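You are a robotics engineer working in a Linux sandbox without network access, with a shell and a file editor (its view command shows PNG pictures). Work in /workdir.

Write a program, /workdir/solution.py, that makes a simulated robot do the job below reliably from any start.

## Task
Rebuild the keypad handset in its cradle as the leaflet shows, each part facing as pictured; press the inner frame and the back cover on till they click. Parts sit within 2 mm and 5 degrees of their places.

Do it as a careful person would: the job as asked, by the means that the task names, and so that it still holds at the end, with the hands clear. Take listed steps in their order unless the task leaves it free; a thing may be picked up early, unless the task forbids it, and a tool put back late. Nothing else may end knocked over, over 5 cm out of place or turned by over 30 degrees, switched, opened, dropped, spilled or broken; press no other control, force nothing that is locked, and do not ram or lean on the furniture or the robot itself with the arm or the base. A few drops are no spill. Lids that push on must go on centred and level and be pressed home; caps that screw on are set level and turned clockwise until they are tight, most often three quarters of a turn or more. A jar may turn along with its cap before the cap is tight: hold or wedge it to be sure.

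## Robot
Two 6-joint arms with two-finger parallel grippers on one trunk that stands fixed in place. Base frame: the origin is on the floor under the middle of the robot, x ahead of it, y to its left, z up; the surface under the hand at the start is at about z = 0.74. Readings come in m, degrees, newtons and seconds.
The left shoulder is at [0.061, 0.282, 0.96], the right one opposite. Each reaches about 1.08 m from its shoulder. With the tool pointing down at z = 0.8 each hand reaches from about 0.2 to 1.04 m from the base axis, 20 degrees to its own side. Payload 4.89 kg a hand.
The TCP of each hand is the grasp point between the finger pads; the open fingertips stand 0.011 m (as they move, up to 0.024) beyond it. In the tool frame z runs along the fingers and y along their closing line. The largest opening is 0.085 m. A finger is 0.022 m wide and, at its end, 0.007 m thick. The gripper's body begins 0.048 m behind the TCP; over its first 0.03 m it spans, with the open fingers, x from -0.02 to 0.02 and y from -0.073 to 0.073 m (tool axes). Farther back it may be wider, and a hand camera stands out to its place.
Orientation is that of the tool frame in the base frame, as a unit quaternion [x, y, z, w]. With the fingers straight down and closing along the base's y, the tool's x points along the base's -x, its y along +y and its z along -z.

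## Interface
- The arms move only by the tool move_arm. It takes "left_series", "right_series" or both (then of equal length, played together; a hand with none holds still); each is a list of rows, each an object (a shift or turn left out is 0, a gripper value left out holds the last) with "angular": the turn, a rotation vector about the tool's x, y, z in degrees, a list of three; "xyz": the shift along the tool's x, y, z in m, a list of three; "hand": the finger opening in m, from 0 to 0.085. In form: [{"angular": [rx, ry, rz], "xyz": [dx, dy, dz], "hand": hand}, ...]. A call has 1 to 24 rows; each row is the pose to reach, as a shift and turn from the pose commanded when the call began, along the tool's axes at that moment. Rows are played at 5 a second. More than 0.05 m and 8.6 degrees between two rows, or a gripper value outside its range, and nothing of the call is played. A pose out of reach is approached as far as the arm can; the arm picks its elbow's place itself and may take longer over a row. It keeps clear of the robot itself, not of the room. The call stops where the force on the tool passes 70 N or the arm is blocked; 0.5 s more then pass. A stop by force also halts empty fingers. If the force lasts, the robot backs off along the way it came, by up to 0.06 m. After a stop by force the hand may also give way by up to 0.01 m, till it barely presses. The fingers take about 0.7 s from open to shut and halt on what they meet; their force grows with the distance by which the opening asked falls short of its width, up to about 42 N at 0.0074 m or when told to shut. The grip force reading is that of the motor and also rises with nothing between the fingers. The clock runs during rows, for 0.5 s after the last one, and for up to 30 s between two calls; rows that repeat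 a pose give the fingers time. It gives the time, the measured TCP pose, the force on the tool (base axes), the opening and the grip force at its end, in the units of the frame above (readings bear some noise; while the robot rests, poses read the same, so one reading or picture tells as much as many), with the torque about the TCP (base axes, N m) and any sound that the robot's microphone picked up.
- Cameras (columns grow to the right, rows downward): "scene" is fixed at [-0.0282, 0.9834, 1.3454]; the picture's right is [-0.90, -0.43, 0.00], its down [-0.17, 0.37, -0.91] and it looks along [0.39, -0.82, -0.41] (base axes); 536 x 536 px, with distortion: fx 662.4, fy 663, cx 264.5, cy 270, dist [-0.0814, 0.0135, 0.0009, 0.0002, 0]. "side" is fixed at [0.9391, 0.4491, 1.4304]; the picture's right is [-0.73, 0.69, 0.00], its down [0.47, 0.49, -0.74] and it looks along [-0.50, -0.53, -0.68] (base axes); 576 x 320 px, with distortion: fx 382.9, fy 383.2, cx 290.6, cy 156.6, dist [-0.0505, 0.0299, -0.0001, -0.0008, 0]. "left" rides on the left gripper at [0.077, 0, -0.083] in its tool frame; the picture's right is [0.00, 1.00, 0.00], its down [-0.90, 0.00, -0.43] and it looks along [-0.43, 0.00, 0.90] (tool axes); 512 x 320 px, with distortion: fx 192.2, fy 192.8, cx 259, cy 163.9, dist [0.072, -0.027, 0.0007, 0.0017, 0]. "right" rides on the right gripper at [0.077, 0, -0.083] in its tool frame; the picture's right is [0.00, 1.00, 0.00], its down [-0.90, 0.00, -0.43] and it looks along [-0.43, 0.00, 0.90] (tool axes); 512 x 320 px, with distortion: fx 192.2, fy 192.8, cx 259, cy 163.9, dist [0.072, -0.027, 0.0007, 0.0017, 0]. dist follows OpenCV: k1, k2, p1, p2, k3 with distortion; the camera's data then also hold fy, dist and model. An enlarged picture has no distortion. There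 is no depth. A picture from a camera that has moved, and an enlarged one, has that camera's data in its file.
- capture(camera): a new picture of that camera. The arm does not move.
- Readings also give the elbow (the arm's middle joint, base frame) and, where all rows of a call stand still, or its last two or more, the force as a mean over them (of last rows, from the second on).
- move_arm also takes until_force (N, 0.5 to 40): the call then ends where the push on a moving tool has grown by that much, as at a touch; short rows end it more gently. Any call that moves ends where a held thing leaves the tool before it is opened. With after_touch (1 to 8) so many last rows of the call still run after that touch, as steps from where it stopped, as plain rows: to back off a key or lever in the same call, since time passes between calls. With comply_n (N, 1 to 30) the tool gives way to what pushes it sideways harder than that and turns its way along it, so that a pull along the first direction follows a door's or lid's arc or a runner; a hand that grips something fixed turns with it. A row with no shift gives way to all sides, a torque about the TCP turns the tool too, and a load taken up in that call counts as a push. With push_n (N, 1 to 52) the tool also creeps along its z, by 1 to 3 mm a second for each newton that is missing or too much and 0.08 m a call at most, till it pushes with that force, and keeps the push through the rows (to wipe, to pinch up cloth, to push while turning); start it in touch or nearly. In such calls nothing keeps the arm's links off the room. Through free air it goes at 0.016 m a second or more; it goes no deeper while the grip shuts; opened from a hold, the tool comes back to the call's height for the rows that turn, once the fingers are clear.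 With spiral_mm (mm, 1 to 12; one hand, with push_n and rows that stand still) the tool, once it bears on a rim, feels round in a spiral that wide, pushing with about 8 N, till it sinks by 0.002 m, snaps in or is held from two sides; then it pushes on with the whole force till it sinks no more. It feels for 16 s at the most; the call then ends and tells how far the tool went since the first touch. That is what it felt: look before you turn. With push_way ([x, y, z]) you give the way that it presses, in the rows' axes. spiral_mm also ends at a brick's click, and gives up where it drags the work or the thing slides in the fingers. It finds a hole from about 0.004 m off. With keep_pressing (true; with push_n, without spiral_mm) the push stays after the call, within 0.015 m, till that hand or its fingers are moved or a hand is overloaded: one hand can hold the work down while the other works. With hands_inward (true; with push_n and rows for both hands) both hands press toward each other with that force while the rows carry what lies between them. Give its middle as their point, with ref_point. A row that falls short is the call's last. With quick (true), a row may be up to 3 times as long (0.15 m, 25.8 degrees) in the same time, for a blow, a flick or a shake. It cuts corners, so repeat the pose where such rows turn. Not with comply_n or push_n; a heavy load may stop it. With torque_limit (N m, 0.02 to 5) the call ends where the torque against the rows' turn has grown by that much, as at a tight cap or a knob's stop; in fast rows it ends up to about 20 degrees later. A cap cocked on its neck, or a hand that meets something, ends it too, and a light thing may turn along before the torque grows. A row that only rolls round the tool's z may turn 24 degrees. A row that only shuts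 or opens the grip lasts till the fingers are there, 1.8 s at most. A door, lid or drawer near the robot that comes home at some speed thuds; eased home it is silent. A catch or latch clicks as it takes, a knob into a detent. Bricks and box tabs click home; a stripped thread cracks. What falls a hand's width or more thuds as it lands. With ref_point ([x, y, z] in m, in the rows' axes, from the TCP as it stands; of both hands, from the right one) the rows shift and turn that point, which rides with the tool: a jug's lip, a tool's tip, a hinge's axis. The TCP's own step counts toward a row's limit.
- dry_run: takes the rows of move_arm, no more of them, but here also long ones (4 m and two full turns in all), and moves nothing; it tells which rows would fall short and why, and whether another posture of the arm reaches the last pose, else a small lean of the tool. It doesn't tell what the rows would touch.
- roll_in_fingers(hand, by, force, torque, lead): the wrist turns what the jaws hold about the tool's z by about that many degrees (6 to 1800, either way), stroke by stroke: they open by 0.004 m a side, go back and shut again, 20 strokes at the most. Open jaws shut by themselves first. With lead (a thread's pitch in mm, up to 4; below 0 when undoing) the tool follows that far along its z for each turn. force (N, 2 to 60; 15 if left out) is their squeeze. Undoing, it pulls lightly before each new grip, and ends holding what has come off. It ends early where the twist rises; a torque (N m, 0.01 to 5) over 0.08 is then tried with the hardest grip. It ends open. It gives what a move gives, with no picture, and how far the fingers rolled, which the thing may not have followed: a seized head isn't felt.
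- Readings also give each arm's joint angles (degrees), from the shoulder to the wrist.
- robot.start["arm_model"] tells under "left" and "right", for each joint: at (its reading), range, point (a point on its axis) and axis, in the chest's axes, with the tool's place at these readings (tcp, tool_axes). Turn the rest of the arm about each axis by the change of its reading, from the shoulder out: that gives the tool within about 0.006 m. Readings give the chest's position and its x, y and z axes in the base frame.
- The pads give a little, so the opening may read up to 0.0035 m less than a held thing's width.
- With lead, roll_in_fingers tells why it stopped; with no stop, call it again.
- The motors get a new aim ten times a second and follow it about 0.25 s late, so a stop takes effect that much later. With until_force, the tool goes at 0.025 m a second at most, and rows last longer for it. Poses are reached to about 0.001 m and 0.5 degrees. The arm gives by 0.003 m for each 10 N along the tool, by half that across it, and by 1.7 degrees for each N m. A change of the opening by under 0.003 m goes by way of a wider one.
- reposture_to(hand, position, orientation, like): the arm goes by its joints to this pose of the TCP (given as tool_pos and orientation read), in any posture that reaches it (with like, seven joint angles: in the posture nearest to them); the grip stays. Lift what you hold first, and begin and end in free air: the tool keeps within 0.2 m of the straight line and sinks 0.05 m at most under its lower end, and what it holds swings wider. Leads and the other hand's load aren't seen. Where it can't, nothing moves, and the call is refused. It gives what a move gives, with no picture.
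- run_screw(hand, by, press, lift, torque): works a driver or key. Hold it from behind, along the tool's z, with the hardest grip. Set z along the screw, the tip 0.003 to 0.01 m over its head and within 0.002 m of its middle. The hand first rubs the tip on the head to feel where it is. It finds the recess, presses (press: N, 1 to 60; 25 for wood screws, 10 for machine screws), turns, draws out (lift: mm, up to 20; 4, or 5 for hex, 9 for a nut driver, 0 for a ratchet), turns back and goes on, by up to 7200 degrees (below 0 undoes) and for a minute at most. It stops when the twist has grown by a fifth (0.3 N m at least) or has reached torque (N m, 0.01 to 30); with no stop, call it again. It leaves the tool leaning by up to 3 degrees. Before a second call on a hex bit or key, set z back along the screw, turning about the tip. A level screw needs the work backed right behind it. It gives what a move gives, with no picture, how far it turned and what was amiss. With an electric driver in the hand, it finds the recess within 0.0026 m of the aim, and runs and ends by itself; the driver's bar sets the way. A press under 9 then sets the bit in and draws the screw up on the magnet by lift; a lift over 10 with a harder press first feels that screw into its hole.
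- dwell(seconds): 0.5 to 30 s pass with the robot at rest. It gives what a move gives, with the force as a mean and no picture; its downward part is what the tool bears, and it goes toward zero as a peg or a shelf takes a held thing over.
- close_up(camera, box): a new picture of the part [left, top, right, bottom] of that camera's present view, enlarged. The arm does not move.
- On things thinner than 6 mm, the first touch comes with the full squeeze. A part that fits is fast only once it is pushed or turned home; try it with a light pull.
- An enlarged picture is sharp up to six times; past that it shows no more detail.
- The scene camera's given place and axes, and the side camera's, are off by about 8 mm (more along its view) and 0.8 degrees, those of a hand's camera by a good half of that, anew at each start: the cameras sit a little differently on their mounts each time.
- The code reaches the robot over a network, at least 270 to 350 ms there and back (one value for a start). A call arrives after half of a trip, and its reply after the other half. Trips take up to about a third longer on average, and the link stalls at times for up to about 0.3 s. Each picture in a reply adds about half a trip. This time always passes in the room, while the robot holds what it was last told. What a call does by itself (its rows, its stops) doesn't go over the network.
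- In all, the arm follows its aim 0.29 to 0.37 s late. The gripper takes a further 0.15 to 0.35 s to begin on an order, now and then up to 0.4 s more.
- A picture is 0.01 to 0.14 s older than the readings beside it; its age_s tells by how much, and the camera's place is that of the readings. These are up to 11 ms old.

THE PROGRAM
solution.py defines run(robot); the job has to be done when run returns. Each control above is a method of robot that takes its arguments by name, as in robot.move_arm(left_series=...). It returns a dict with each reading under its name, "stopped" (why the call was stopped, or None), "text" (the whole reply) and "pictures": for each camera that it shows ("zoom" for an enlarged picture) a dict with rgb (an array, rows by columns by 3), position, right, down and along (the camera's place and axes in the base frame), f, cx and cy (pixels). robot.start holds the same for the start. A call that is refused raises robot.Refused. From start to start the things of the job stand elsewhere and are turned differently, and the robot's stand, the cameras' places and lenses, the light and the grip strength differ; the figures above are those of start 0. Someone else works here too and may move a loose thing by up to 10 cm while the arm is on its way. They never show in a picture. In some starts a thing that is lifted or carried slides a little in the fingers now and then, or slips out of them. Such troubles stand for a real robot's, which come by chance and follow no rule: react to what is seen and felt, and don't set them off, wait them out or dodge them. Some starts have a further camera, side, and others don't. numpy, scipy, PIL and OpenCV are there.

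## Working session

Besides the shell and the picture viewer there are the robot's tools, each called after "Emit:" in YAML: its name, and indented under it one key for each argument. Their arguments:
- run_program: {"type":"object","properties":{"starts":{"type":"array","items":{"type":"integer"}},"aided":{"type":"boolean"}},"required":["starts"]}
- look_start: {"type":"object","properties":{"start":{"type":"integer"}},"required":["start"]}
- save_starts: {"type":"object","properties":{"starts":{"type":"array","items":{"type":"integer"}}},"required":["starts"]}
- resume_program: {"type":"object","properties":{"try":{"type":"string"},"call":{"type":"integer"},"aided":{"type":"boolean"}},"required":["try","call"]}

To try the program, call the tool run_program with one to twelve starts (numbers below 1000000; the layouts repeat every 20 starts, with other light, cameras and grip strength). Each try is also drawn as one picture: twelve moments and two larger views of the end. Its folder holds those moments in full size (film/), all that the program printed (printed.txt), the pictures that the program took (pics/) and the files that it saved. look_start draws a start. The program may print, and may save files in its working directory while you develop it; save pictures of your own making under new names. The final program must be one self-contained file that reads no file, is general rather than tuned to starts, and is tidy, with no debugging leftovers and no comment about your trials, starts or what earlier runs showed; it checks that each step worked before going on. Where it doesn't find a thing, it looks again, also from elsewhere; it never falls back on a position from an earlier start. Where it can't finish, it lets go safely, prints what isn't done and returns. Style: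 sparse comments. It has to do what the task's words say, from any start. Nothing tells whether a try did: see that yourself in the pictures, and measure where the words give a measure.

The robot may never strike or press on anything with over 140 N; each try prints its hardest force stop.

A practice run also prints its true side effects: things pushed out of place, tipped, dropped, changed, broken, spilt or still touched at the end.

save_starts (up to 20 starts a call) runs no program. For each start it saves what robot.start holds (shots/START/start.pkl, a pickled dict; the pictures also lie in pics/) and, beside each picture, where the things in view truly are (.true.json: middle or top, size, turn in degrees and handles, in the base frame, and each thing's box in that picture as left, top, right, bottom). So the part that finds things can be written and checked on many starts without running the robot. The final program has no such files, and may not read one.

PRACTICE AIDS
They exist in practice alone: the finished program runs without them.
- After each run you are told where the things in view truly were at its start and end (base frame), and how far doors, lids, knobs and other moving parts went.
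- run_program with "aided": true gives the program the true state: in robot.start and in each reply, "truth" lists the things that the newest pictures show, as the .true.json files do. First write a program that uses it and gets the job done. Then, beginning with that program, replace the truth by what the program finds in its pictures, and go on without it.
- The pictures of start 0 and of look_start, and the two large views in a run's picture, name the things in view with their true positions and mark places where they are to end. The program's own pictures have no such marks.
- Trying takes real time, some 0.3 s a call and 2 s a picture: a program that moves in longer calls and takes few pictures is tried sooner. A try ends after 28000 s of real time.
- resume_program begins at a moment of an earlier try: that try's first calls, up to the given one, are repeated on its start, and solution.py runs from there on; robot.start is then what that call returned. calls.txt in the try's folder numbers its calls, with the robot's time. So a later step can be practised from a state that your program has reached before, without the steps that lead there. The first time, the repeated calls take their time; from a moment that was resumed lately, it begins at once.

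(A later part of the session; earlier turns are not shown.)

```bash
cd /workdir && ls dev && wc -l dev/vision.py dev/arm.py dev/job.py dev/debug.py && cat dev/job.py
```

```text
arm.py
arm_v2.py
arm_v3.py
arm_v4.py
arm_v6.py
arm_v7.py
arm_v8.py
base.py
build.sh
buildx.sh
cal0.py
d0.npy
debug.py
digest.py
e1.py
e10.py
e11.py
e12.py
e2.py
e3.py
e4.py
e5.py
e6.py
e7.py
e8.py
e9.py
final.py
final_v8.py
geo.py
job.py
job_v1.py
job_v2.py
job_v3.py
job_v4.py
job_v5.py
job_v6.py
job_v7.py
job_v8.py
mkres.py
mont.py
ov.py
res.py
show.sh
stitch.py
sub.py
t1.py
t2.py
t3.py
t4.py
t5.py
t6.py
t7.py
vision.py
vision_v2.py
vision_v3.py
vision_v4.py
vision_v8.py
  379 dev/vision.py
  170 dev/arm.py
  622 dev/job.py
   64 dev/debug.py
 1235 total


# ---------------------------------------------------------------- the job

TABLE = 740.0
MAT_TOP, STAND_TOP = -13.9, -6.9  # from the front shell's underside
FINGER = 22.0
ATTEMPTS, SEARCHES = 10, 3


class Grip:
    """A way to hold a part, with the fingertips at the height tip from its underside.

    A hand that leans holds with the corners of its fingers, which catch a thin edge and fit between close walls.
    A part that lies rolled is held askew between upright fingers; base is then its level pose on its lower edge.
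    """

    def __init__(self, part, tip, turn=0, along=0.0, lean=0, roll=0.0):
        across = part.size[0 if turn == 90 else 1]
        cos, sin = np.cos(np.radians(roll)), np.sin(np.radians(roll))
        self.width = across * cos + part.face * abs(sin)
        self.base = (pose(rz=turn) * pose(rx=-roll) * pose(0, -part.face / 2 * sin, -across / 2 * abs(sin))
                     * pose(rz=-turn))
        self.tip, self.least = tip, 0.5 if lean else 1.5
        hand = (pose(2, ry=lean) * pose(-FINGER / 2) if lean else pose()) * pose(z=reach(self.width))
        self.hands = [pose(rz=turn) * pose(along, 0, tip, rz=way) * hand for way in (0, 180)]

    def lowest_tip(self, hand, spread=8):
        return hand(np.c_[box(0, 0, FINGER, self.width + spread), np.full(8, -reach(self.width))])[:, 2].min()


class Step:
    """Where a part goes in the front shell's frame, and how it is handled.

    Heights are from the part's underside: rim is that of the walls round its seat, and floor that of whatever
    stops the fingertips there. spot is where it may be pressed: along it, how high, and with the hand how turned.
    """

    def __init__(self, part, side, x, z, rim, floor, spot, snaps=False, **grip):
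        self.part, self.side, self.seat = part, side, pose(x, 0, z)
        self.rim, self.floor, self.snaps = rim, floor, snaps
        self.spot = pose(spot[0], 0, spot[1] + reach(0), rz=spot[2])
        self.large, self.thin = part.radius > 50, part.size[2] < 1
        self.grip = Grip(part, **grip)

    def spare_grips(self, place):
        """Ways to take the part from where it has fallen."""
        turns = (0,) if self.large else (90, 0) if self.part.period else (90, 45, 135, 0)
        rolls = [np.degrees(np.arctan2(*(place * pose(rz=turn)).R[2, 1:])) for turn in turns]
        return [Grip(self.part, -2, turn, share * self.part.size[1 if turn == 90 else 0], 12, roll)
                for share in (0, 0.3, -0.3) for turn, roll in zip(turns, rolls)]


STEPS = [
    Step(EARPIECE, 'left', 48.5, 2.0, rim=1.6, floor=1.9, spot=(-1.5, 2.8, 90), tip=-1.0, turn=90),
    Step(DISPLAY, 'left', 19.6, 2.0, rim=1.6, floor=0.0, spot=(0, 2.9, 0), tip=-2.5),
    Step(KEYPAD, 'left', -25.9, 2.0, rim=1.6, floor=0.0, spot=(0, 2.9, 0), tip=-2.5),
    Step(BOARD, 'left', 0.0, 5.3, rim=4.2, floor=-3.3, spot=(0, 1.0, 0), tip=-4.1),
    Step(MOTOR, 'left', 33.25, 6.5, rim=1.5, floor=1.5, spot=(0, 3.0, 0), tip=-2.0),
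    Step(CAMERA, 'left', 47.7, 6.5, rim=1.5, floor=1.5, spot=(0, 6.2, 0), tip=-1.0, along=2.8),
    Step(FRAME, 'right', 0.0, 6.5, rim=7.0, floor=-4.5, spot=(-4.35, 1.25, 0), snaps=True, tip=-3.8),
    Step(SPEAKER, 'right', -43.0, 7.5, rim=1.5, floor=1.3, spot=(0, 3.95, 90), tip=-1.5, lean=30),
    Step(SIM, 'right', -4.35, 7.5, rim=1.4, floor=1.2, spot=(0, 1.05, 0), tip=-4.5),
    Step(BATTERY, 'right', -4.3, 8.85, rim=4.5, floor=0.65, spot=(0, 5.25, 0), tip=-0.3),
    Step(COVER, 'right', 0.0, 1.8, rim=12.5, floor=0.0, spot=(0, 14.2, 0), snaps=True, tip=3.5),
]


def level(place):
    return pose(*place.p, rz=place.yaw)


def handset(steps, hiding):
    """What shows of the shell and the parts of these steps, away from the seats of those in hiding."""
    patches = SHELL.patches + [(outline + step.seat.p[:2], z + step.seat.p[2], colour, sharp and index > 0)
                               for step in steps for index, (outline, z, colour, sharp) in enumerate(step.part.patches)]
    hidden = [(step.seat.p[:2], step.part.size[:2] / 2 + 2.5) for step in hiding]
    model = Part('handset', SHELL.size, sorted(patches, key=lambda patch: patch[1]), hidden=hidden)
    model.starts = [pose(x, y) for x in (0, -4, 4) for y in (0, -3, 3)]
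    return model


class Load:
    """A part in the fingers, and its pose in the hand's frame."""

    def __init__(self, arm, step, held):
        self.arm, self.step, self.part = arm, step, step.part.mark
        view = self.view(held)
        give = 1.0 if step.large else 0.001
        place, score = fit(self.part, view.hand * held, [view], (30, 30, give, 0.001, give, 0.3))
        note('load', (held.inv() * view.hand.inv() * place), score, arm.opening)
        if score < 0.3:
            raise Miss('it is not in the fingers as planned')
        self.first = self.held = view.hand.inv() * place
        self.slide = np.zeros(3)
        self.scale = np.clip(120 / self.part.radius, 2, 8)
        _, mask, half = self.part.paint(self.scale, margin=0)
        self.mask = cv2.erode(mask, np.ones((5, 5)), borderValue=0)[..., None] * np.ones(3, np.float32)
        self.half = half / self.scale
        self.looks = self.texture(view, self.slide)

    def view(self, held):
        if abs(self.arm.opening - self.step.grip.width) > 1.6:
            raise Miss('the fingers do not hold it')
        return self.arm.look_at(self.part, self.arm.at * held, 12)

    def slid(self, slide):
        """Its pose after it has moved ahead, up and nose down between the pads."""
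        middle = self.first((0, 0, self.part.face))
        return pose(*(middle + (slide[0], 0, slide[1])), ry=slide[2]) * pose(*-middle) * self.first

    def texture(self, view, slide):
        image = tones(view.plan(view.hand * self.slid(slide) * pose(z=self.part.face), self.half, self.scale)[0])
        fine, coarse = (cv2.GaussianBlur(image * self.mask, (0, 0), s) / (cv2.GaussianBlur(self.mask, (0, 0), s) + 1e-6)
                        for s in (1.3, 5))
        detail = ((fine - coarse) * self.mask).ravel()
        return detail / norm(detail)

    def check(self):
        """Looks whether the part has slid, and follows it if so."""
        view = self.view(self.held)
        alike = lambda slide: float(self.texture(view, slide) @ self.looks)
        cost = lambda slide: ((slide / (6, 50, 10 + 3000 / self.part.radius)) ** 2).sum() - alike(slide)
        guesses = [self.slide]
        if alike(self.slide) < 0.6:
            guesses += [np.array([0, z, pitch]) for z in np.arange(-9, 3, 0.6) for pitch in range(-16, 17, 2)]
        start = min(guesses, key=cost)
        corners = start + np.vstack([np.zeros(3), 0.3 * np.eye(3)])
        self.slide = minimize(cost, start, method='Nelder-Mead',
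                              options={'initial_simplex': corners, 'xatol': 0.03, 'fatol': 1}).x
        note('SLID' if norm(self.slide) > 1 else 'in hand', self.slide, alike(self.slide), alike(np.zeros(3)), self.arm.opening)
        if alike(self.slide) < 0.3:
            raise Miss('it has turned in the fingers')
        self.held = self.slid(self.slide)
        return view.hand * self.held


class Job:
    def __init__(self, robot):
        self.robot = robot
        self.arms = {side: Arm(robot, side) for side in ('left', 'right')}
        self.arm = self.arms['left']
        self.middle = np.array([520.0, 0.0])
        self.cruise = TABLE + 100
        self.shell = None
        self.done = []
        self.stands = {}
        self.lost, self.searches = None, 0

    # ------------------------------------------------------------ getting ready

    def mat_middle(self):
        x, y = np.meshgrid(np.arange(200, 900, 10.0), np.arange(-600, 600, 10.0), indexing='ij')
        grid = np.stack([x, y, np.full_like(x, TABLE + 8)], -1)
        votes = np.zeros(x.shape)
        for picture in self.robot.start['pictures'].values():
            colours, inside = View(picture, given_eye(picture)).sample(grid)
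            tone = tones(colours)
            votes += inside & (tone[..., 1] < -0.2) & (tone[..., 2] < -0.05)
        green = cv2.morphologyEx((votes > 0).astype(np.uint8), cv2.MORPH_CLOSE, np.ones((9, 9)))
        green = cv2.morphologyEx(green, cv2.MORPH_OPEN, np.ones((7, 7)))
        count, labels, stats, _ = cv2.connectedComponentsWithStats(green)
        return grid[labels == 1 + stats[1:, 4].argmax()].mean(0)[:2] if count > 1 else self.middle

    def park(self, arm):
        arm.travel(pose(470, self.middle[1] + arm.sign * 380, TABLE + 280), TABLE + 150)

    def use(self, side):
        """Makes this the working arm, with the other out of its way."""
        if self.arm is not self.arms[side]:
            self.park(self.arms['left' if side == 'right' else 'right'])
            self.arm = self.arms[side]
        return self.arm

    def survey(self, x, y, half):
        self.arm.travel(pose(x + 10, y, TABLE + 220), self.cruise, opening=85)
        corners = box(x, y, 2 * half[0], 2 * half[1])
        return self.arm.look(np.c_[corners, np.full(8, TABLE + 15)], 0)

    def find_shell(self):
        for shift in ((0, 0), (0, 150), (0, -150), (-120, 0), (80, 0)):
            x, y = self.middle + shift
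            view = self.survey(x, y, (110, 150))
            alike, shell = match(SHELL, view, pose(x, y, TABLE + 24), (100, 140))[0]
            note('shell', alike, shell)
            if alike > 0.45:
                self.middle = shell.p[:2]
                return shell
        raise Trouble('the front shell was not found')

    def calibrate(self, guess):
        """Finds the camera's true mount from views of the front shell and a touch of its floor."""
        arm, views = self.arm, []
        for x, y, z, yaw in ((55, 0, 75, 0), (-10, 0, 50, 0), (30, 45, 60, 0),
                             (0, -60, 55, -90), (0, 5, 45, -90), (0, 30, 55, 80)):
            arm.travel(guess * pose(x, y * arm.sign, z, rz=yaw * arm.sign), guess.p[2] + 45, opening=85)
            views.append(arm.look(guess(np.c_[box(-3, 0, 88, 36), np.full(8, 2)]), 10))
            if len(views) == 1:
                seen = search(SHELL, guess, views[0], 25, FLAT)[0]
                guess = pose(*seen.p[:2], guess.p[2], rz=seen.yaw)
        edges = []
        for view in views:
            place = match(SHELL, view, guess.moved(z=2), (25, 25), np.arange(-3, 4, 1.5), scale=2)[0][1]
            for freedom, span in ((FLAT, 3.0), (FREE, 2.0)):
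                place, score = fit(SHELL, place, [view], freedom, span)
            note('calib view', score)
            if score > 0.85:
                edges.append((view, find_edges(SHELL, place, view, 0.5)))
        if len(edges) < 4:
            raise Miss('the front shell was not seen well enough')

        def errors(x, floor=None):
            mount, shell = CAMERA_MOUNT * pose(*x[:6]), guess * pose(*x[6:9], rz=x[9])
            off = np.concatenate([misfit(v, e, shell, v.hand * mount) for v, e in edges])
            height = mount.p[2] - CAMERA_MOUNT.p[2] if floor is None else shell.p[2] + SHELL.face - floor
            return np.r_[off, x[:6] / 50, 100 * height]

        x = least_squares(errors, np.zeros(10)).x
        spot = guess * pose(*x[6:9], rz=x[9]) * pose(19.5, 0, SHELL.face + reach(0))
        arm.travel(spot.moved(z=25), guess.p[2] + 45, opening=0)
        if arm.go(spot.moved(z=-25), step=2.2, rest=0, until_force=2, comply_n=8):
            raise Miss('the front shell was not felt where it was seen')
        arm.touch(3)
        floor = arm.at.p[2] - reach(0)
        arm.go(arm.at.moved(z=25), rest=0)
        x = least_squares(errors, x, args=(floor,)).x
        note('calib', x, guess * pose(*x[6:9], rz=x[9]), np.std(errors(x, floor)), floor)
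        if np.std(errors(x, floor)) > 0.4:
            raise Miss('the views of the front shell do not agree')
        arm.mount = CAMERA_MOUNT * pose(*x[:6])
        return guess * pose(*x[6:9], rz=x[9])

    def prepare(self):
        self.middle = self.mat_middle()
        self.use('right')
        shells = [self.find_shell()]
        for side in ('right', 'left'):
            self.use(side)
            shells.append(self.again(3, lambda: self.calibrate(shells[-1])))
        self.shell = Pose((*shells[2].p[:2], (shells[1].p[2] + shells[2].p[2]) / 2), shells[2].R)
        self.cruise = self.shell.p[2] + 52

    def again(self, times, action):
        for attempt in range(1, times + 1):
            try:
                return action()
            except Miss as miss:
                note('MISS', miss)
                if attempt == times:
                    raise
                self.let_go()

    def let_go(self):
        """Sets down what the hand may hold, and lifts it clear."""
        arm = self.arm
        if arm.loaded:
            arm.loaded = False
            arm.go(Pose((*arm.at.p[:2], TABLE), arm.at.R), step=4, rest=0, until_force=2)
            arm.release()
        if arm.at.p[2] < self.cruise:
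            arm.go(Pose((*arm.at.p[:2], self.cruise), arm.at.R), step=15)

    # ------------------------------------------------------------ finding things

    def inspect(self, part, guess, ahead=45, margin=18):
        """A close picture from above."""
        height = max(guess.p[2] + 45 + 0.35 * part.radius, self.cruise)
        self.arm.travel(pose(guess.p[0] + ahead, guess.p[1], height), self.cruise, opening=70)
        return self.arm.look_at(part, guess, margin)

    def track(self, hiding=()):
        """Follows the handset, which has some play in its cradle."""
        arm, model = self.arm, handset(self.done, list(hiding))
        if arm.loaded:
            turn = level(arm.at).R
            arm.travel(Pose(self.shell.p + 55 * turn[:, 0] + (0, 90 * arm.sign, 80), turn), self.cruise)
            view = arm.look_at(model, self.shell)
        else:
            view = self.inspect(model, self.shell, margin=8)
        place, score = fit(model, self.shell, [view], LEVEL, 3.0)
        note('track' + ' aside' * arm.loaded, self.shell.inv() * place, score, place.p)
        if score > 0.35:
            self.shell = level(Pose((*place.p[:2], self.shell.p[2]), place.R))
        return score > 0.35

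    def find_handset(self):
        """Follows the handset, and looks all round for it if it is gone from its place."""
        if self.track():
            return
        model, last = handset(self.done, []), self.shell
        view = self.survey(*last.p[:2], (170, 150))
        for _, self.shell in match(model, view, last * pose(z=model.face), (110, 110), np.arange(-30, 31, 3), count=3):
< truncated lines 356-379 >
...                return self.rested(step, place, views)
            except Miss:
                continue
        self.searches += 1
        raise (Miss if self.searches < SEARCHES else Trouble)(f'the {part.name} was not found')

    def rested(self, step, place, views):
        """The pose made level, if the part lies flat on a stand or on the mat."""
        part = step.part
        if part.period < 360:
            place = place * pose(rz=wrap(place.yaw, part.period or 0.01) - place.yaw)
        for top in (STAND_TOP, MAT_TOP):
            height = self.shell.p[2] + top
            if abs(place.p[2] - height - 0.3) < 1.8 and place.tilt < np.clip(60 / part.radius, 1.5, 5):
                place = fit(part, level(Pose((*place.p[:2], height), place.R)), views[:1])[0]
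        note('LIES', place)
        if part is COVER or self.on_stand(place):
            self.stands.setdefault(step, place)
        return place

    def on_stand(self, place):
        return abs(place.p[2] - self.shell.p[2] - STAND_TOP) < 0.5 and place.tilt < 0.5

    def top(self):
        """How high the handset stands so far."""
        return self.shell.p[2] + max([SHELL.size[2]] + [step.seat.p[2] + step.part.size[2] for step in self.done])

    def measure(self, step):
        """Where the part lies, from its seat; None if it is not about there."""
        part, seat = step.part.mark, self.shell * step.seat
        views = [self.inspect(part, seat, ahead) for ahead in (0, 45)]
        place = find(part, [seat], views[::-1], 9, swing=24)
        note('RESULT', part.name, place and seat.inv() * place)
        if place is not None and (seat.inv() * place).p[2] > -3:
            return seat.inv() * place

    # ------------------------------------------------------------ fitting a part

    def hand_for(self, step, grip, place):
        """The hand's pose on the part, turned so that the wrist stays in range at both ends of the way."""
        return min(grip.hands, key=lambda h: max(abs(self.arm.wrist(p * h)) for p in (place, self.shell * step.seat)))

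    def reach_for(self, step, grip, place):
        """The hand's pose on the part, raised as far as the ground under it requires."""
        base = place * grip.base
        hand = base * self.hand_for(step, grip, base)
        underside = place(np.c_[box(0, 0, *step.part.size[:2]), np.zeros(8)])[:, 2].min()
        lift = min(self.shell.p[2] + MAT_TOP, underside) - grip.lowest_tip(hand, 22)
        return hand.moved(*(base.R[:, 2] * max(lift, 0) / base.R[2, 2]))

    def pick(self, step, grip, place):
        """Tries to take the part by this grip. Gives its pose in the hand, or None if the fingers find no room."""
        arm, part = self.arm, step.part
        depth = lambda hand: part.face - grip.lowest_tip((place * grip.base).inv() * hand)
        goal = self.reach_for(step, grip, place)
        if depth(goal) < grip.least:
            return None
        top = place(np.c_[box(0, 0, *part.size[:2]), np.full(8, part.size[2])])[:, 2].max()
        clear = top + 7 if self.on_stand(place) else max(top + 7, self.top() + 2)
        up = (place * grip.base).R[:, 2]
        above = goal.moved(*(up * (clear - grip.lowest_tip(goal)) / up[2]))
        arm.travel(above, self.cruise, opening=grip.width + 8)
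        place, score = fit(part, place, [arm.look_at(part, place)], NEAR if step.large else LEVEL)
        note('before', place, score, grip is step.grip, grip.width)
        if score < 0.45:
            raise Miss('it is no longer where it was seen')
        goal = self.reach_for(step, grip, place)
        if not arm.settle(goal, 0.7, 0.45):
            note('met something', arm.at.p - goal.p, arm.force, depth(arm.at))
        if -1 < depth(arm.at) < 2.4:
            arm.touch(1.5, goal.p[2] - 1.5)
        if depth(arm.at) > grip.least:
            # A firm pinch on a narrow edge would squeeze the part out.
            arm.grip(grip.width - np.clip(depth(arm.at) + 0.3, 2.2, 3))
            note('gripped', arm.opening, arm.squeeze, depth(arm.at))
            if arm.squeeze > 2:
                arm.loaded = True
                base = place * grip.base
                return Pose((arm.at.inv() * base).p * (1, 0, 1), self.hand_for(step, grip, base).inv().R)
            arm.grip(grip.width + 8)
        arm.go(above, step=10, rest=0)

    def make_room(self, step, place):
        """Moves a part that lies against the cradle: further up what it leans on, or else out past the cradle's end."""
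        arm, off = self.arm, self.shell.inv() * place
        (x, y, z), out = off((0, 0, step.part.face)), np.sign(off.p[1])
        if abs(y) < SHELL.size[1] / 2:
            return
        if off.R[1, 2] * out < -0.08:
            spot = self.shell * pose(x, y, z + reach(0))
            arm.travel(spot.moved(z=15), self.cruise, opening=0)
            arm.settle(spot.moved(z=4), 1, 1, tries=1)
            arm.touch(2, spot.p[2] - 3)
            arm.push(3, np.outer(np.arange(1, 23) * out, self.shell.R[:2, 1]))
            note('DRAG', arm.at.p - spot.p, arm.force)
        else:
            low = lambda x: self.shell * pose(x, y + 7 * out, MAT_TOP + 1.2 + reach(0), rz=90 * arm.sign)
            start = low(x + step.part.radius + 9)
            arm.travel(start.moved(z=28), self.cruise, opening=0)
            if arm.settle(start, 1, 0.6):
                arm.go(low(step.part.radius - SHELL.size[0] / 2 - 26), step=5, until_force=5)
            note('SHOVE', arm.at.p - start.p, arm.force, arm.stopped)
            arm.go(arm.at.moved(*(4 * self.shell.R[:, 0])), rest=0)
        arm.go(arm.at.moved(z=25), step=8, rest=0)

    def lift(self, step, held):
        """Raises the part till it and the fingers clear the handset. Gives the height at which to carry it."""
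        arm = self.arm
        height = self.top() + 7 + max(0, -step.grip.lowest_tip(held.inv())) + held.inv().p[2]
        dip = step.part.radius * np.sin(np.radians((arm.at * held).tilt))
        arm.go(Pose((*arm.at.p[:2], max(height, arm.at.p[2] + 12) + dip), arm.at.R), step=10, rest=0)
        return height

    def set_back(self, step, held):
        """Lays the part on its stand, where it can be gripped well."""
        arm, hand = self.arm, self.stands[step] * held.inv()
        arm.travel(hand.moved(z=10), self.lift(step, held))
        arm.settle(hand.moved(z=1), 0.6, 0.6)
        note('SETBACK', arm.at.p - hand.p, arm.opening, arm.squeeze)
        arm.release()

    def put(self, step, load, retry):
        arm = self.arm
        above = lambda height: (seat * load.held.inv()).moved(z=height)
        gap = lambda: max(0, step.floor - step.grip.lowest_tip(load.held.inv()))
        deep = lambda: (seat.inv() * load.check()).p[2] < gap() + 1.2 + step.snaps
        carry = self.lift(step, load.held)
        for attempt in range(3):
            if step.large and (attempt or retry):
                self.track()
            seat = self.shell * step.seat
            arm.travel(above(max(step.rim, gap()) + 7), carry)
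            load.check()
            if gap() > step.rim:
                # The fingers find no room lower down, so the part falls the last few millimetres.
                arm.settle(above(gap() + 0.9), 0.3, 0.7, tries=10)
                note('DROP', seat.inv() * arm.at * load.held, (arm.at * load.held).p, arm.force, arm.stopped)
                break
            arm.settle(above(step.rim + 1.5), 0.4, 0.8)
            arm.touch(2)
            if deep() or attempt == 2:
                break
            note('WIGGLE', seat.inv() * arm.at * load.held, arm.force)
            arm.wiggle()
            arm.touch(2)
            if deep():
                break
        note('down', seat.inv() * arm.at * load.held, arm.force, arm.snaps)
        arm.release()

    def press(self, height, snaps):
        """Presses till it clicks, or shows by its height that it has."""
        arm = self.arm
        for force in (8, 15, 25):
            arm.push(force, np.zeros((8, 2)))
            note('press', force, arm.force, arm.at.p[2] - height, arm.snaps - snaps)
            if arm.snaps > snaps:
                break
        arm.push(2, np.zeros((8, 2)))
        note('pressed', arm.at.p[2] - height)
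        return arm.snaps > snaps or arm.at.p[2] < height + 0.35

    def seated(self, step, off, snaps, slack):
        """Whether the part looks and feels to be down in its place. One with catches is pressed home."""
        arm, seat = self.arm, self.shell * step.seat
        if np.abs(off.p[:2]).max() > (5 if step.large else 1.6) or abs(off.yaw) > 4 or off.tilt > 3 + 8 * slack:
            return False
        height = (seat * step.spot).p[2]
        spot = level(seat * off) * step.spot * pose(rz=0 if arm.sign > 0 or not step.spot.yaw else 180)
        arm.travel(spot.moved(z=10), self.cruise, opening=0)
        arm.settle(spot.moved(z=3), 0.7, 1, tries=2)
        arm.touch(2.5, height - 2)
        home = -1.5 < arm.at.p[2] - height < 0.45 + slack + 1.3 * step.snaps
        note('FEEL' if home else 'HIGH', step.part.name, arm.at.p[2] - height, arm.force)
        if home and step.snaps:
            home = self.press(height, snaps)
        arm.go(arm.at.moved(z=15), step=5, rest=0)
        return home

    def shift(self, step, off):
        """Closes the fingers on the seat's middle line to square the part, and slides it along into place."""
        arm, seat = self.arm, self.shell * step.seat
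        hold = self.hand_for(step, step.grip, seat)
        hold = hold.moved(z=max(0, step.floor + 0.4 - step.grip.lowest_tip(hold)))
        along = hold.R[:2, 0] / norm(hold.R[:2, 0])
        along = along * (along @ off.p[:2])
        start = seat * pose(*along) * hold
        room = 2 * norm(off.p[:2] - along) + FINGER * abs(np.sin(np.radians(off.yaw))) + 5
        arm.travel(start.moved(z=step.rim + 8), self.cruise, opening=step.grip.width + room)
        arm.settle(start, 0.5, 0.45)
        arm.grip(step.grip.width - 1.2)
        note('SHIFT', step.part.name, arm.at.p - start.p, arm.force, arm.opening, arm.squeeze)
        arm.settle(Pose((*(seat * hold).p[:2], arm.at.p[2]), start.R), 0.3, 0.7)
        arm.release()

    def nudge(self, step, off):
        """Slowly pushes in the edge that sticks out most, with a fingertip that rides on the rails beside the seat."""
        arm, size = self.arm, step.part.size
        corners = off(np.c_[box(0, 0, *size[:2]), np.zeros(8)])

        def excess(side):
            out = side.R[:, 1]
            return (corners @ out).max() - abs(size @ out) / 2 * (1 - (off.R @ out)[2])

        side = max((pose(rz=turn) for turn in (0, 90, 180, 270)), key=excess)
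        out, edges = side.R[:, 1], corners @ side.R[:, 1]
        opening, middle = np.ptp(edges) + 2.6, (edges.max() + edges.min()) / 2
        start = self.shell * step.seat * side * pose(3.7, middle, step.rim + reach(opening))
        end = start * pose(y=abs(size @ out) / 2 - 0.6 - opening / 2 - middle)
        start = min((start, start * pose(rz=180)), key=lambda hand: abs(arm.wrist(hand)))
        arm.travel(start.moved(z=10), self.cruise, opening=opening)
        arm.settle(start.moved(z=2.5), 0.5, 0.6)
        arm.touch(1.5, start.p[2] - 1)
        note('NUDGE', out, arm.at.p - start.p, arm.force, arm.opening, end.p - start.p)
        arm.push(1.5, np.outer(np.minimum(np.arange(1, 19) / 16, 1), (end.p - arm.at.p)[:2]))
        note('nudged', arm.at.p - end.p, arm.force)
        arm.settle(arm.at.moved(z=12), tries=1)

    def bed(self, step, snaps):
        """Sees to it that a part that lies at its seat gets all the way in."""
        for attempt in range(5):
            off = self.measure(step)
            if off is None:
                return False
            if self.seated(step, off, snaps, 0.06 * attempt):
                return True
            if (step.large and attempt == 2) or norm(off.p[:2]) > 7:
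                return False
            try:
                (self.nudge if step.thin else self.shift)(step, off)
            except Miss as miss:
                note('MISS', miss)
                self.arm.release()
            if not step.large:
                self.track([step])
        return False

    def fetch(self, step, attempt):
        """Brings the part to its seat, or to its stand if it cannot be gripped well where it lies."""
        self.use(step.side)
        off = self.measure(step) if attempt else None
        if off is None:
            if not (attempt and step.large):
                self.find_handset()
            place = self.locate(step)
        elif step.thin and norm(off.p[:2]) < 5:
            return
        else:
            place = self.shell * step.seat * off
        for grip in [step.grip] + step.spare_grips(place):
            held = self.pick(step, grip, place)
            if held is not None:
                break
        else:
            return self.make_room(step, place)
        try:
            deep = grip.lowest_tip(held.inv()) < max(grip.tip + 1, step.part.face - 4.4)
            if (grip is step.grip and deep) or step not in self.stands:
                self.put(step, Load(self.arm, step, held), attempt > 0)
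            else:
                self.set_back(step, held)
        finally:
            self.lost = self.arm.at.p[:2]

    def install(self, step):
        snaps = {arm: arm.snaps for arm in self.arms.values()}
        self.lost, self.searches = None, 0
        for attempt in range(ATTEMPTS):
            try:
                self.fetch(step, attempt)
            except Miss as miss:
                note('MISS', miss)
                print(f'{step.part.name}: {miss}')
                self.let_go()
            if self.again(3, lambda: self.bed(step, snaps[self.arm])):
                clicked = step.snaps and self.arm.snaps > snaps[self.arm]
                print(f'{step.part.name}: fitted' + ' with a click' * clicked)
                return
        raise Trouble(f'the {step.part.name} could not be brought into its place')

    def centre(self, home):
        """Slides the closed handset back to where it stood, if it has crept in its cradle."""
        self.shell = home
        for _ in range(2):
            off = self.measure(STEPS[-1])
            if off is None or not 1.3 < norm(off.p[:2]) < 6:
                break
            self.shift(STEPS[-1], off)

    def run(self):
        try:
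            self.prepare()
            home = self.shell
            for step in STEPS:
                self.install(step)
                self.done.append(step)
            self.centre(home)
            self.park(self.arm)
        except (Trouble, self.robot.Refused) as trouble:
            missing = ', '.join(step.part.name for step in STEPS if step not in self.done)
            print(f'Stopped: {trouble}. Not fitted: {missing or "nothing"}.')
            note('STOPPED', trouble)
            self.let_go()


def run(robot):
    Job(robot).run()
```

```bash
cd /workdir && cat dev/arm.py
```

```text
# ---------------------------------------------------------------- the arms
# A hand's frame lies at its TCP, with z up and x ahead when the fingers point down and close along y.

FLIP = np.diag([-1.0, 1.0, -1.0])
CAMERA_MOUNT = Pose((-76.85, 0, 82.7), pose(ry=-25.47).R @ np.array([[0, 1, 0], [1, 0, 0], [0, 0, -1]]))


class Trouble(Exception):
    """The job cannot go on."""


class Miss(Trouble):
    """An attempt went wrong and may be made again."""


def reach(opening):
    """How far the fingertips stand beyond the TCP."""
    return np.sqrt(57.0 ** 2 - ((opening - 12.3) / 2) ** 2) - 32.9


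def given_eye(picture):
    axes = np.array([picture['right'], picture['down'], picture['along']]).T
    return Pose(1000 * np.array(picture['position']), Rotation.from_matrix(axes).as_matrix())


class Arm:
    def __init__(self, robot, side):
        self.robot, self.side = robot, side
        self.sign = 1 if side == 'left' else -1
        self.lens = robot.start['pictures'][side]
        self.mount = CAMERA_MOUNT
        self.offsets = []
        self.snaps = 0
        self.loaded = False
        self.base = 1000 * np.array(robot.start['arm_model'][side]['point'][0][:2])
        self.read(robot.start)

    def read(self, reply):
        turn = Rotation.from_quat(reply[self.side + '_orientation']).as_matrix()
        self.at = Pose(1000 * np.array(reply[self.side + '_tool_pos']), turn @ FLIP)
        self.opening = 1000 * reply[self.side + '_opening']
        self.force = np.array(reply[self.side + '_wrist_force'])
        self.squeeze = reply[self.side + '_finger_force']
        self.stopped = reply['stopped']
        self.listen(reply)

    def listen(self, reply):
        self.snaps += any(line.startswith('heard') and ('snap' in line or 'click' in line)
                          for line in reply['text'].splitlines())
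        return reply

    def play(self, steps, opening=None, **options):
        rows = [{'xyz': (FLIP @ s[:3] / 1000).tolist(), 'angular': (FLIP @ s[3:]).tolist()} for s in steps]
        if opening is not None:
            for row in rows:
                row['hand'] = float(np.clip(opening, 0, 85)) / 1000
        self.read(self.robot.move_arm(**{self.side + '_series': rows}, **options))
        if self.loaded and 'left the tool' in (self.stopped or ''):
            self.loaded = False
            raise Miss('it slipped out of the fingers')

    def heading(self, p):
        x, y = p[:2] - self.base
        return np.degrees(np.arctan2(y, x) + self.sign * np.arcsin(min(1.0, 127 / np.hypot(x, y))))

    def wrist(self, place):
        return wrap(place.yaw - self.heading(place.p))

    def go(self, goal, opening=None, step=35.0, rest=2, **options):
        """Straight to goal, turning the way that the wrist allows. False if the arm was stopped."""
        while True:
            spin = self.wrist(goal) - self.wrist(self.at) + self.heading(goal.p) - self.heading(self.at.p)
            legs = int(max(abs(spin) / 150, norm(goal.p - self.at.p) / step / 20)) + 1
            end = goal
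            if legs > 1:
                end = Pose(self.at.p + (goal.p - self.at.p) / legs, pose(rz=spin / legs).R @ self.at.R)
            change = self.at.inv() * end
            change = np.r_[change.p, change.turn]
            count = min(24 - rest, int(max(norm(change[:3]) / step, norm(change[3:]) / 8)) + 1)
            self.play([change * min(i / count, 1) for i in range(1, count + rest + 1)], opening, **options)
            if self.stopped or legs == 1:
                return not self.stopped

    def travel(self, goal, floor, opening=None):
        """To goal, by a way that keeps the TCP above floor."""
        if norm((goal.p - self.at.p)[:2]) > 6 or abs(wrap(goal.yaw - self.at.yaw)) > 10:
            if self.at.p[2] < floor - 2:
                self.go(Pose((*self.at.p[:2], floor), self.at.R), rest=0)
            if goal.p[2] < floor - 2:
                self.go(Pose((*goal.p[:2], floor), goal.R), opening, rest=0)
        if not self.go(goal, opening) or norm(goal.p - self.at.p) > 10:
            raise Miss(f'the {self.side} arm did not reach its pose')

    def settle(self, goal, lateral=0.4, vertical=0.6, tries=5):
        """Small compliant steps, until the reading is that near goal. False if the hand met something."""
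        asked, rests = np.zeros(3), []
        for attempt in range(tries):
            change = self.at.inv() * goal
            askew = (np.abs(change.turn) > (0.6, 0.6, 0.42)).any()
            if norm(change.p[:2]) <= lateral + 0.02 * attempt and abs(change.p[2]) <= vertical and not askew:
                break
            rests.append(self.at.p - asked)
            shift = goal.p - np.mean(rests[-4:], 0) - asked
            asked = asked + shift
            # The joints move in steps, so a short move is made by way of a longer one, with a slight lean.
            lean = np.copysign((0.2 + 0.03 * attempt, 0.15, 0), change.turn) * (attempt > 0)
            move = np.r_[self.at.R.T @ shift, change.turn if askew else lean]
            count = int(max(norm(shift) / 4, norm(change.turn) / 4)) + 1
            steps = [move * i / count for i in range(1, count + 1)]
            detour = [move + (0, 0, 2.5, 0, 0, 0)] * (norm(shift) < 1.5)
            self.play(detour + steps, comply_n=8, until_force=6)
            if self.stopped:
                return False
        return True

    def push(self, force, way):
        """Bears down with force along a way of sideways shifts."""
        steps = [np.r_[self.at.R.T @ (x, y, 0), 0, 0, 0] for x, y in way]
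        self.play(steps, push_n=force, push_way=(FLIP @ -self.at.R[2]).tolist())

    def touch(self, force=2.0, deepest=-np.inf):
        """Creeps down until the hand bears on something."""
        for _ in range(12):
            before = self.at.p[2]
            self.push(force, np.zeros((5, 2)))
            if (self.force[2] > force / 2 and before - self.at.p[2] < 0.4) or self.at.p[2] < deepest:
                break

    def wiggle(self):
        self.push(2, np.repeat([(0, 0), (1.3, 0), (0, 1.3), (-1.3, 0), (0, -1.3), (0, 0)], 3, axis=0))

    def grip(self, opening):
        self.play([np.zeros(6)] * 2, opening)

    def release(self):
        """Opens a crack first, so that the fingers guide the part as it falls."""
        self.loaded = False
        for more in (0.8, 3.7):
            self.grip(self.opening + more)
        self.settle(self.at.moved(z=12), tries=1)

    def look(self, points=None, margin=8):
        """A picture from this hand, enlarged on the given points."""
        if points is None:
            picture = self.listen(self.robot.capture(camera=self.side))['pictures'][self.side]
        else:
            uv = View(self.lens, self.at * self.mount).project(points)
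            size = np.array(self.lens['rgb'].shape[1::-1])
            low, high = np.clip(uv.min(0) - margin, 0, size), np.clip(uv.max(0) + margin, 0, size)
            half = size / 2 * np.clip(((high - low) / size).max(), 1 / 6, 0.95)
            middle = np.clip((low + high) / 2, half, size - half)
            area = [int(round(v)) for v in (*(middle - half), *(middle + half))]
            picture = self.listen(self.robot.close_up(camera=self.side, box=area))['pictures']['zoom']
        hand = given_eye(picture) * CAMERA_MOUNT.inv()
        # The readings differ from the camera's given place by a fixed shift and by one that turns with the hand.
        self.offsets.append(np.c_[np.eye(3), hand.R, self.at.p - hand.p])
        rows = np.vstack(self.offsets + [0.1 * np.eye(3, 7, 3)])
        hand.p = hand.p + self.offsets[-1][:, :6] @ np.linalg.lstsq(rows[:, :6], rows[:, 6], rcond=None)[0]
        if norm(hand.p - self.at.p) < 0.6:
            hand.p = (hand.p + self.at.p) / 2
        self.at = hand
        view = View(picture, hand * self.mount)
        view.hand = hand
        return view

    def look_at(self, part, place, margin=8):
        corners = box(0, 0, *part.size[:2])
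        return self.look(place(np.c_[corners, np.full(8, part.face)]), margin)
```

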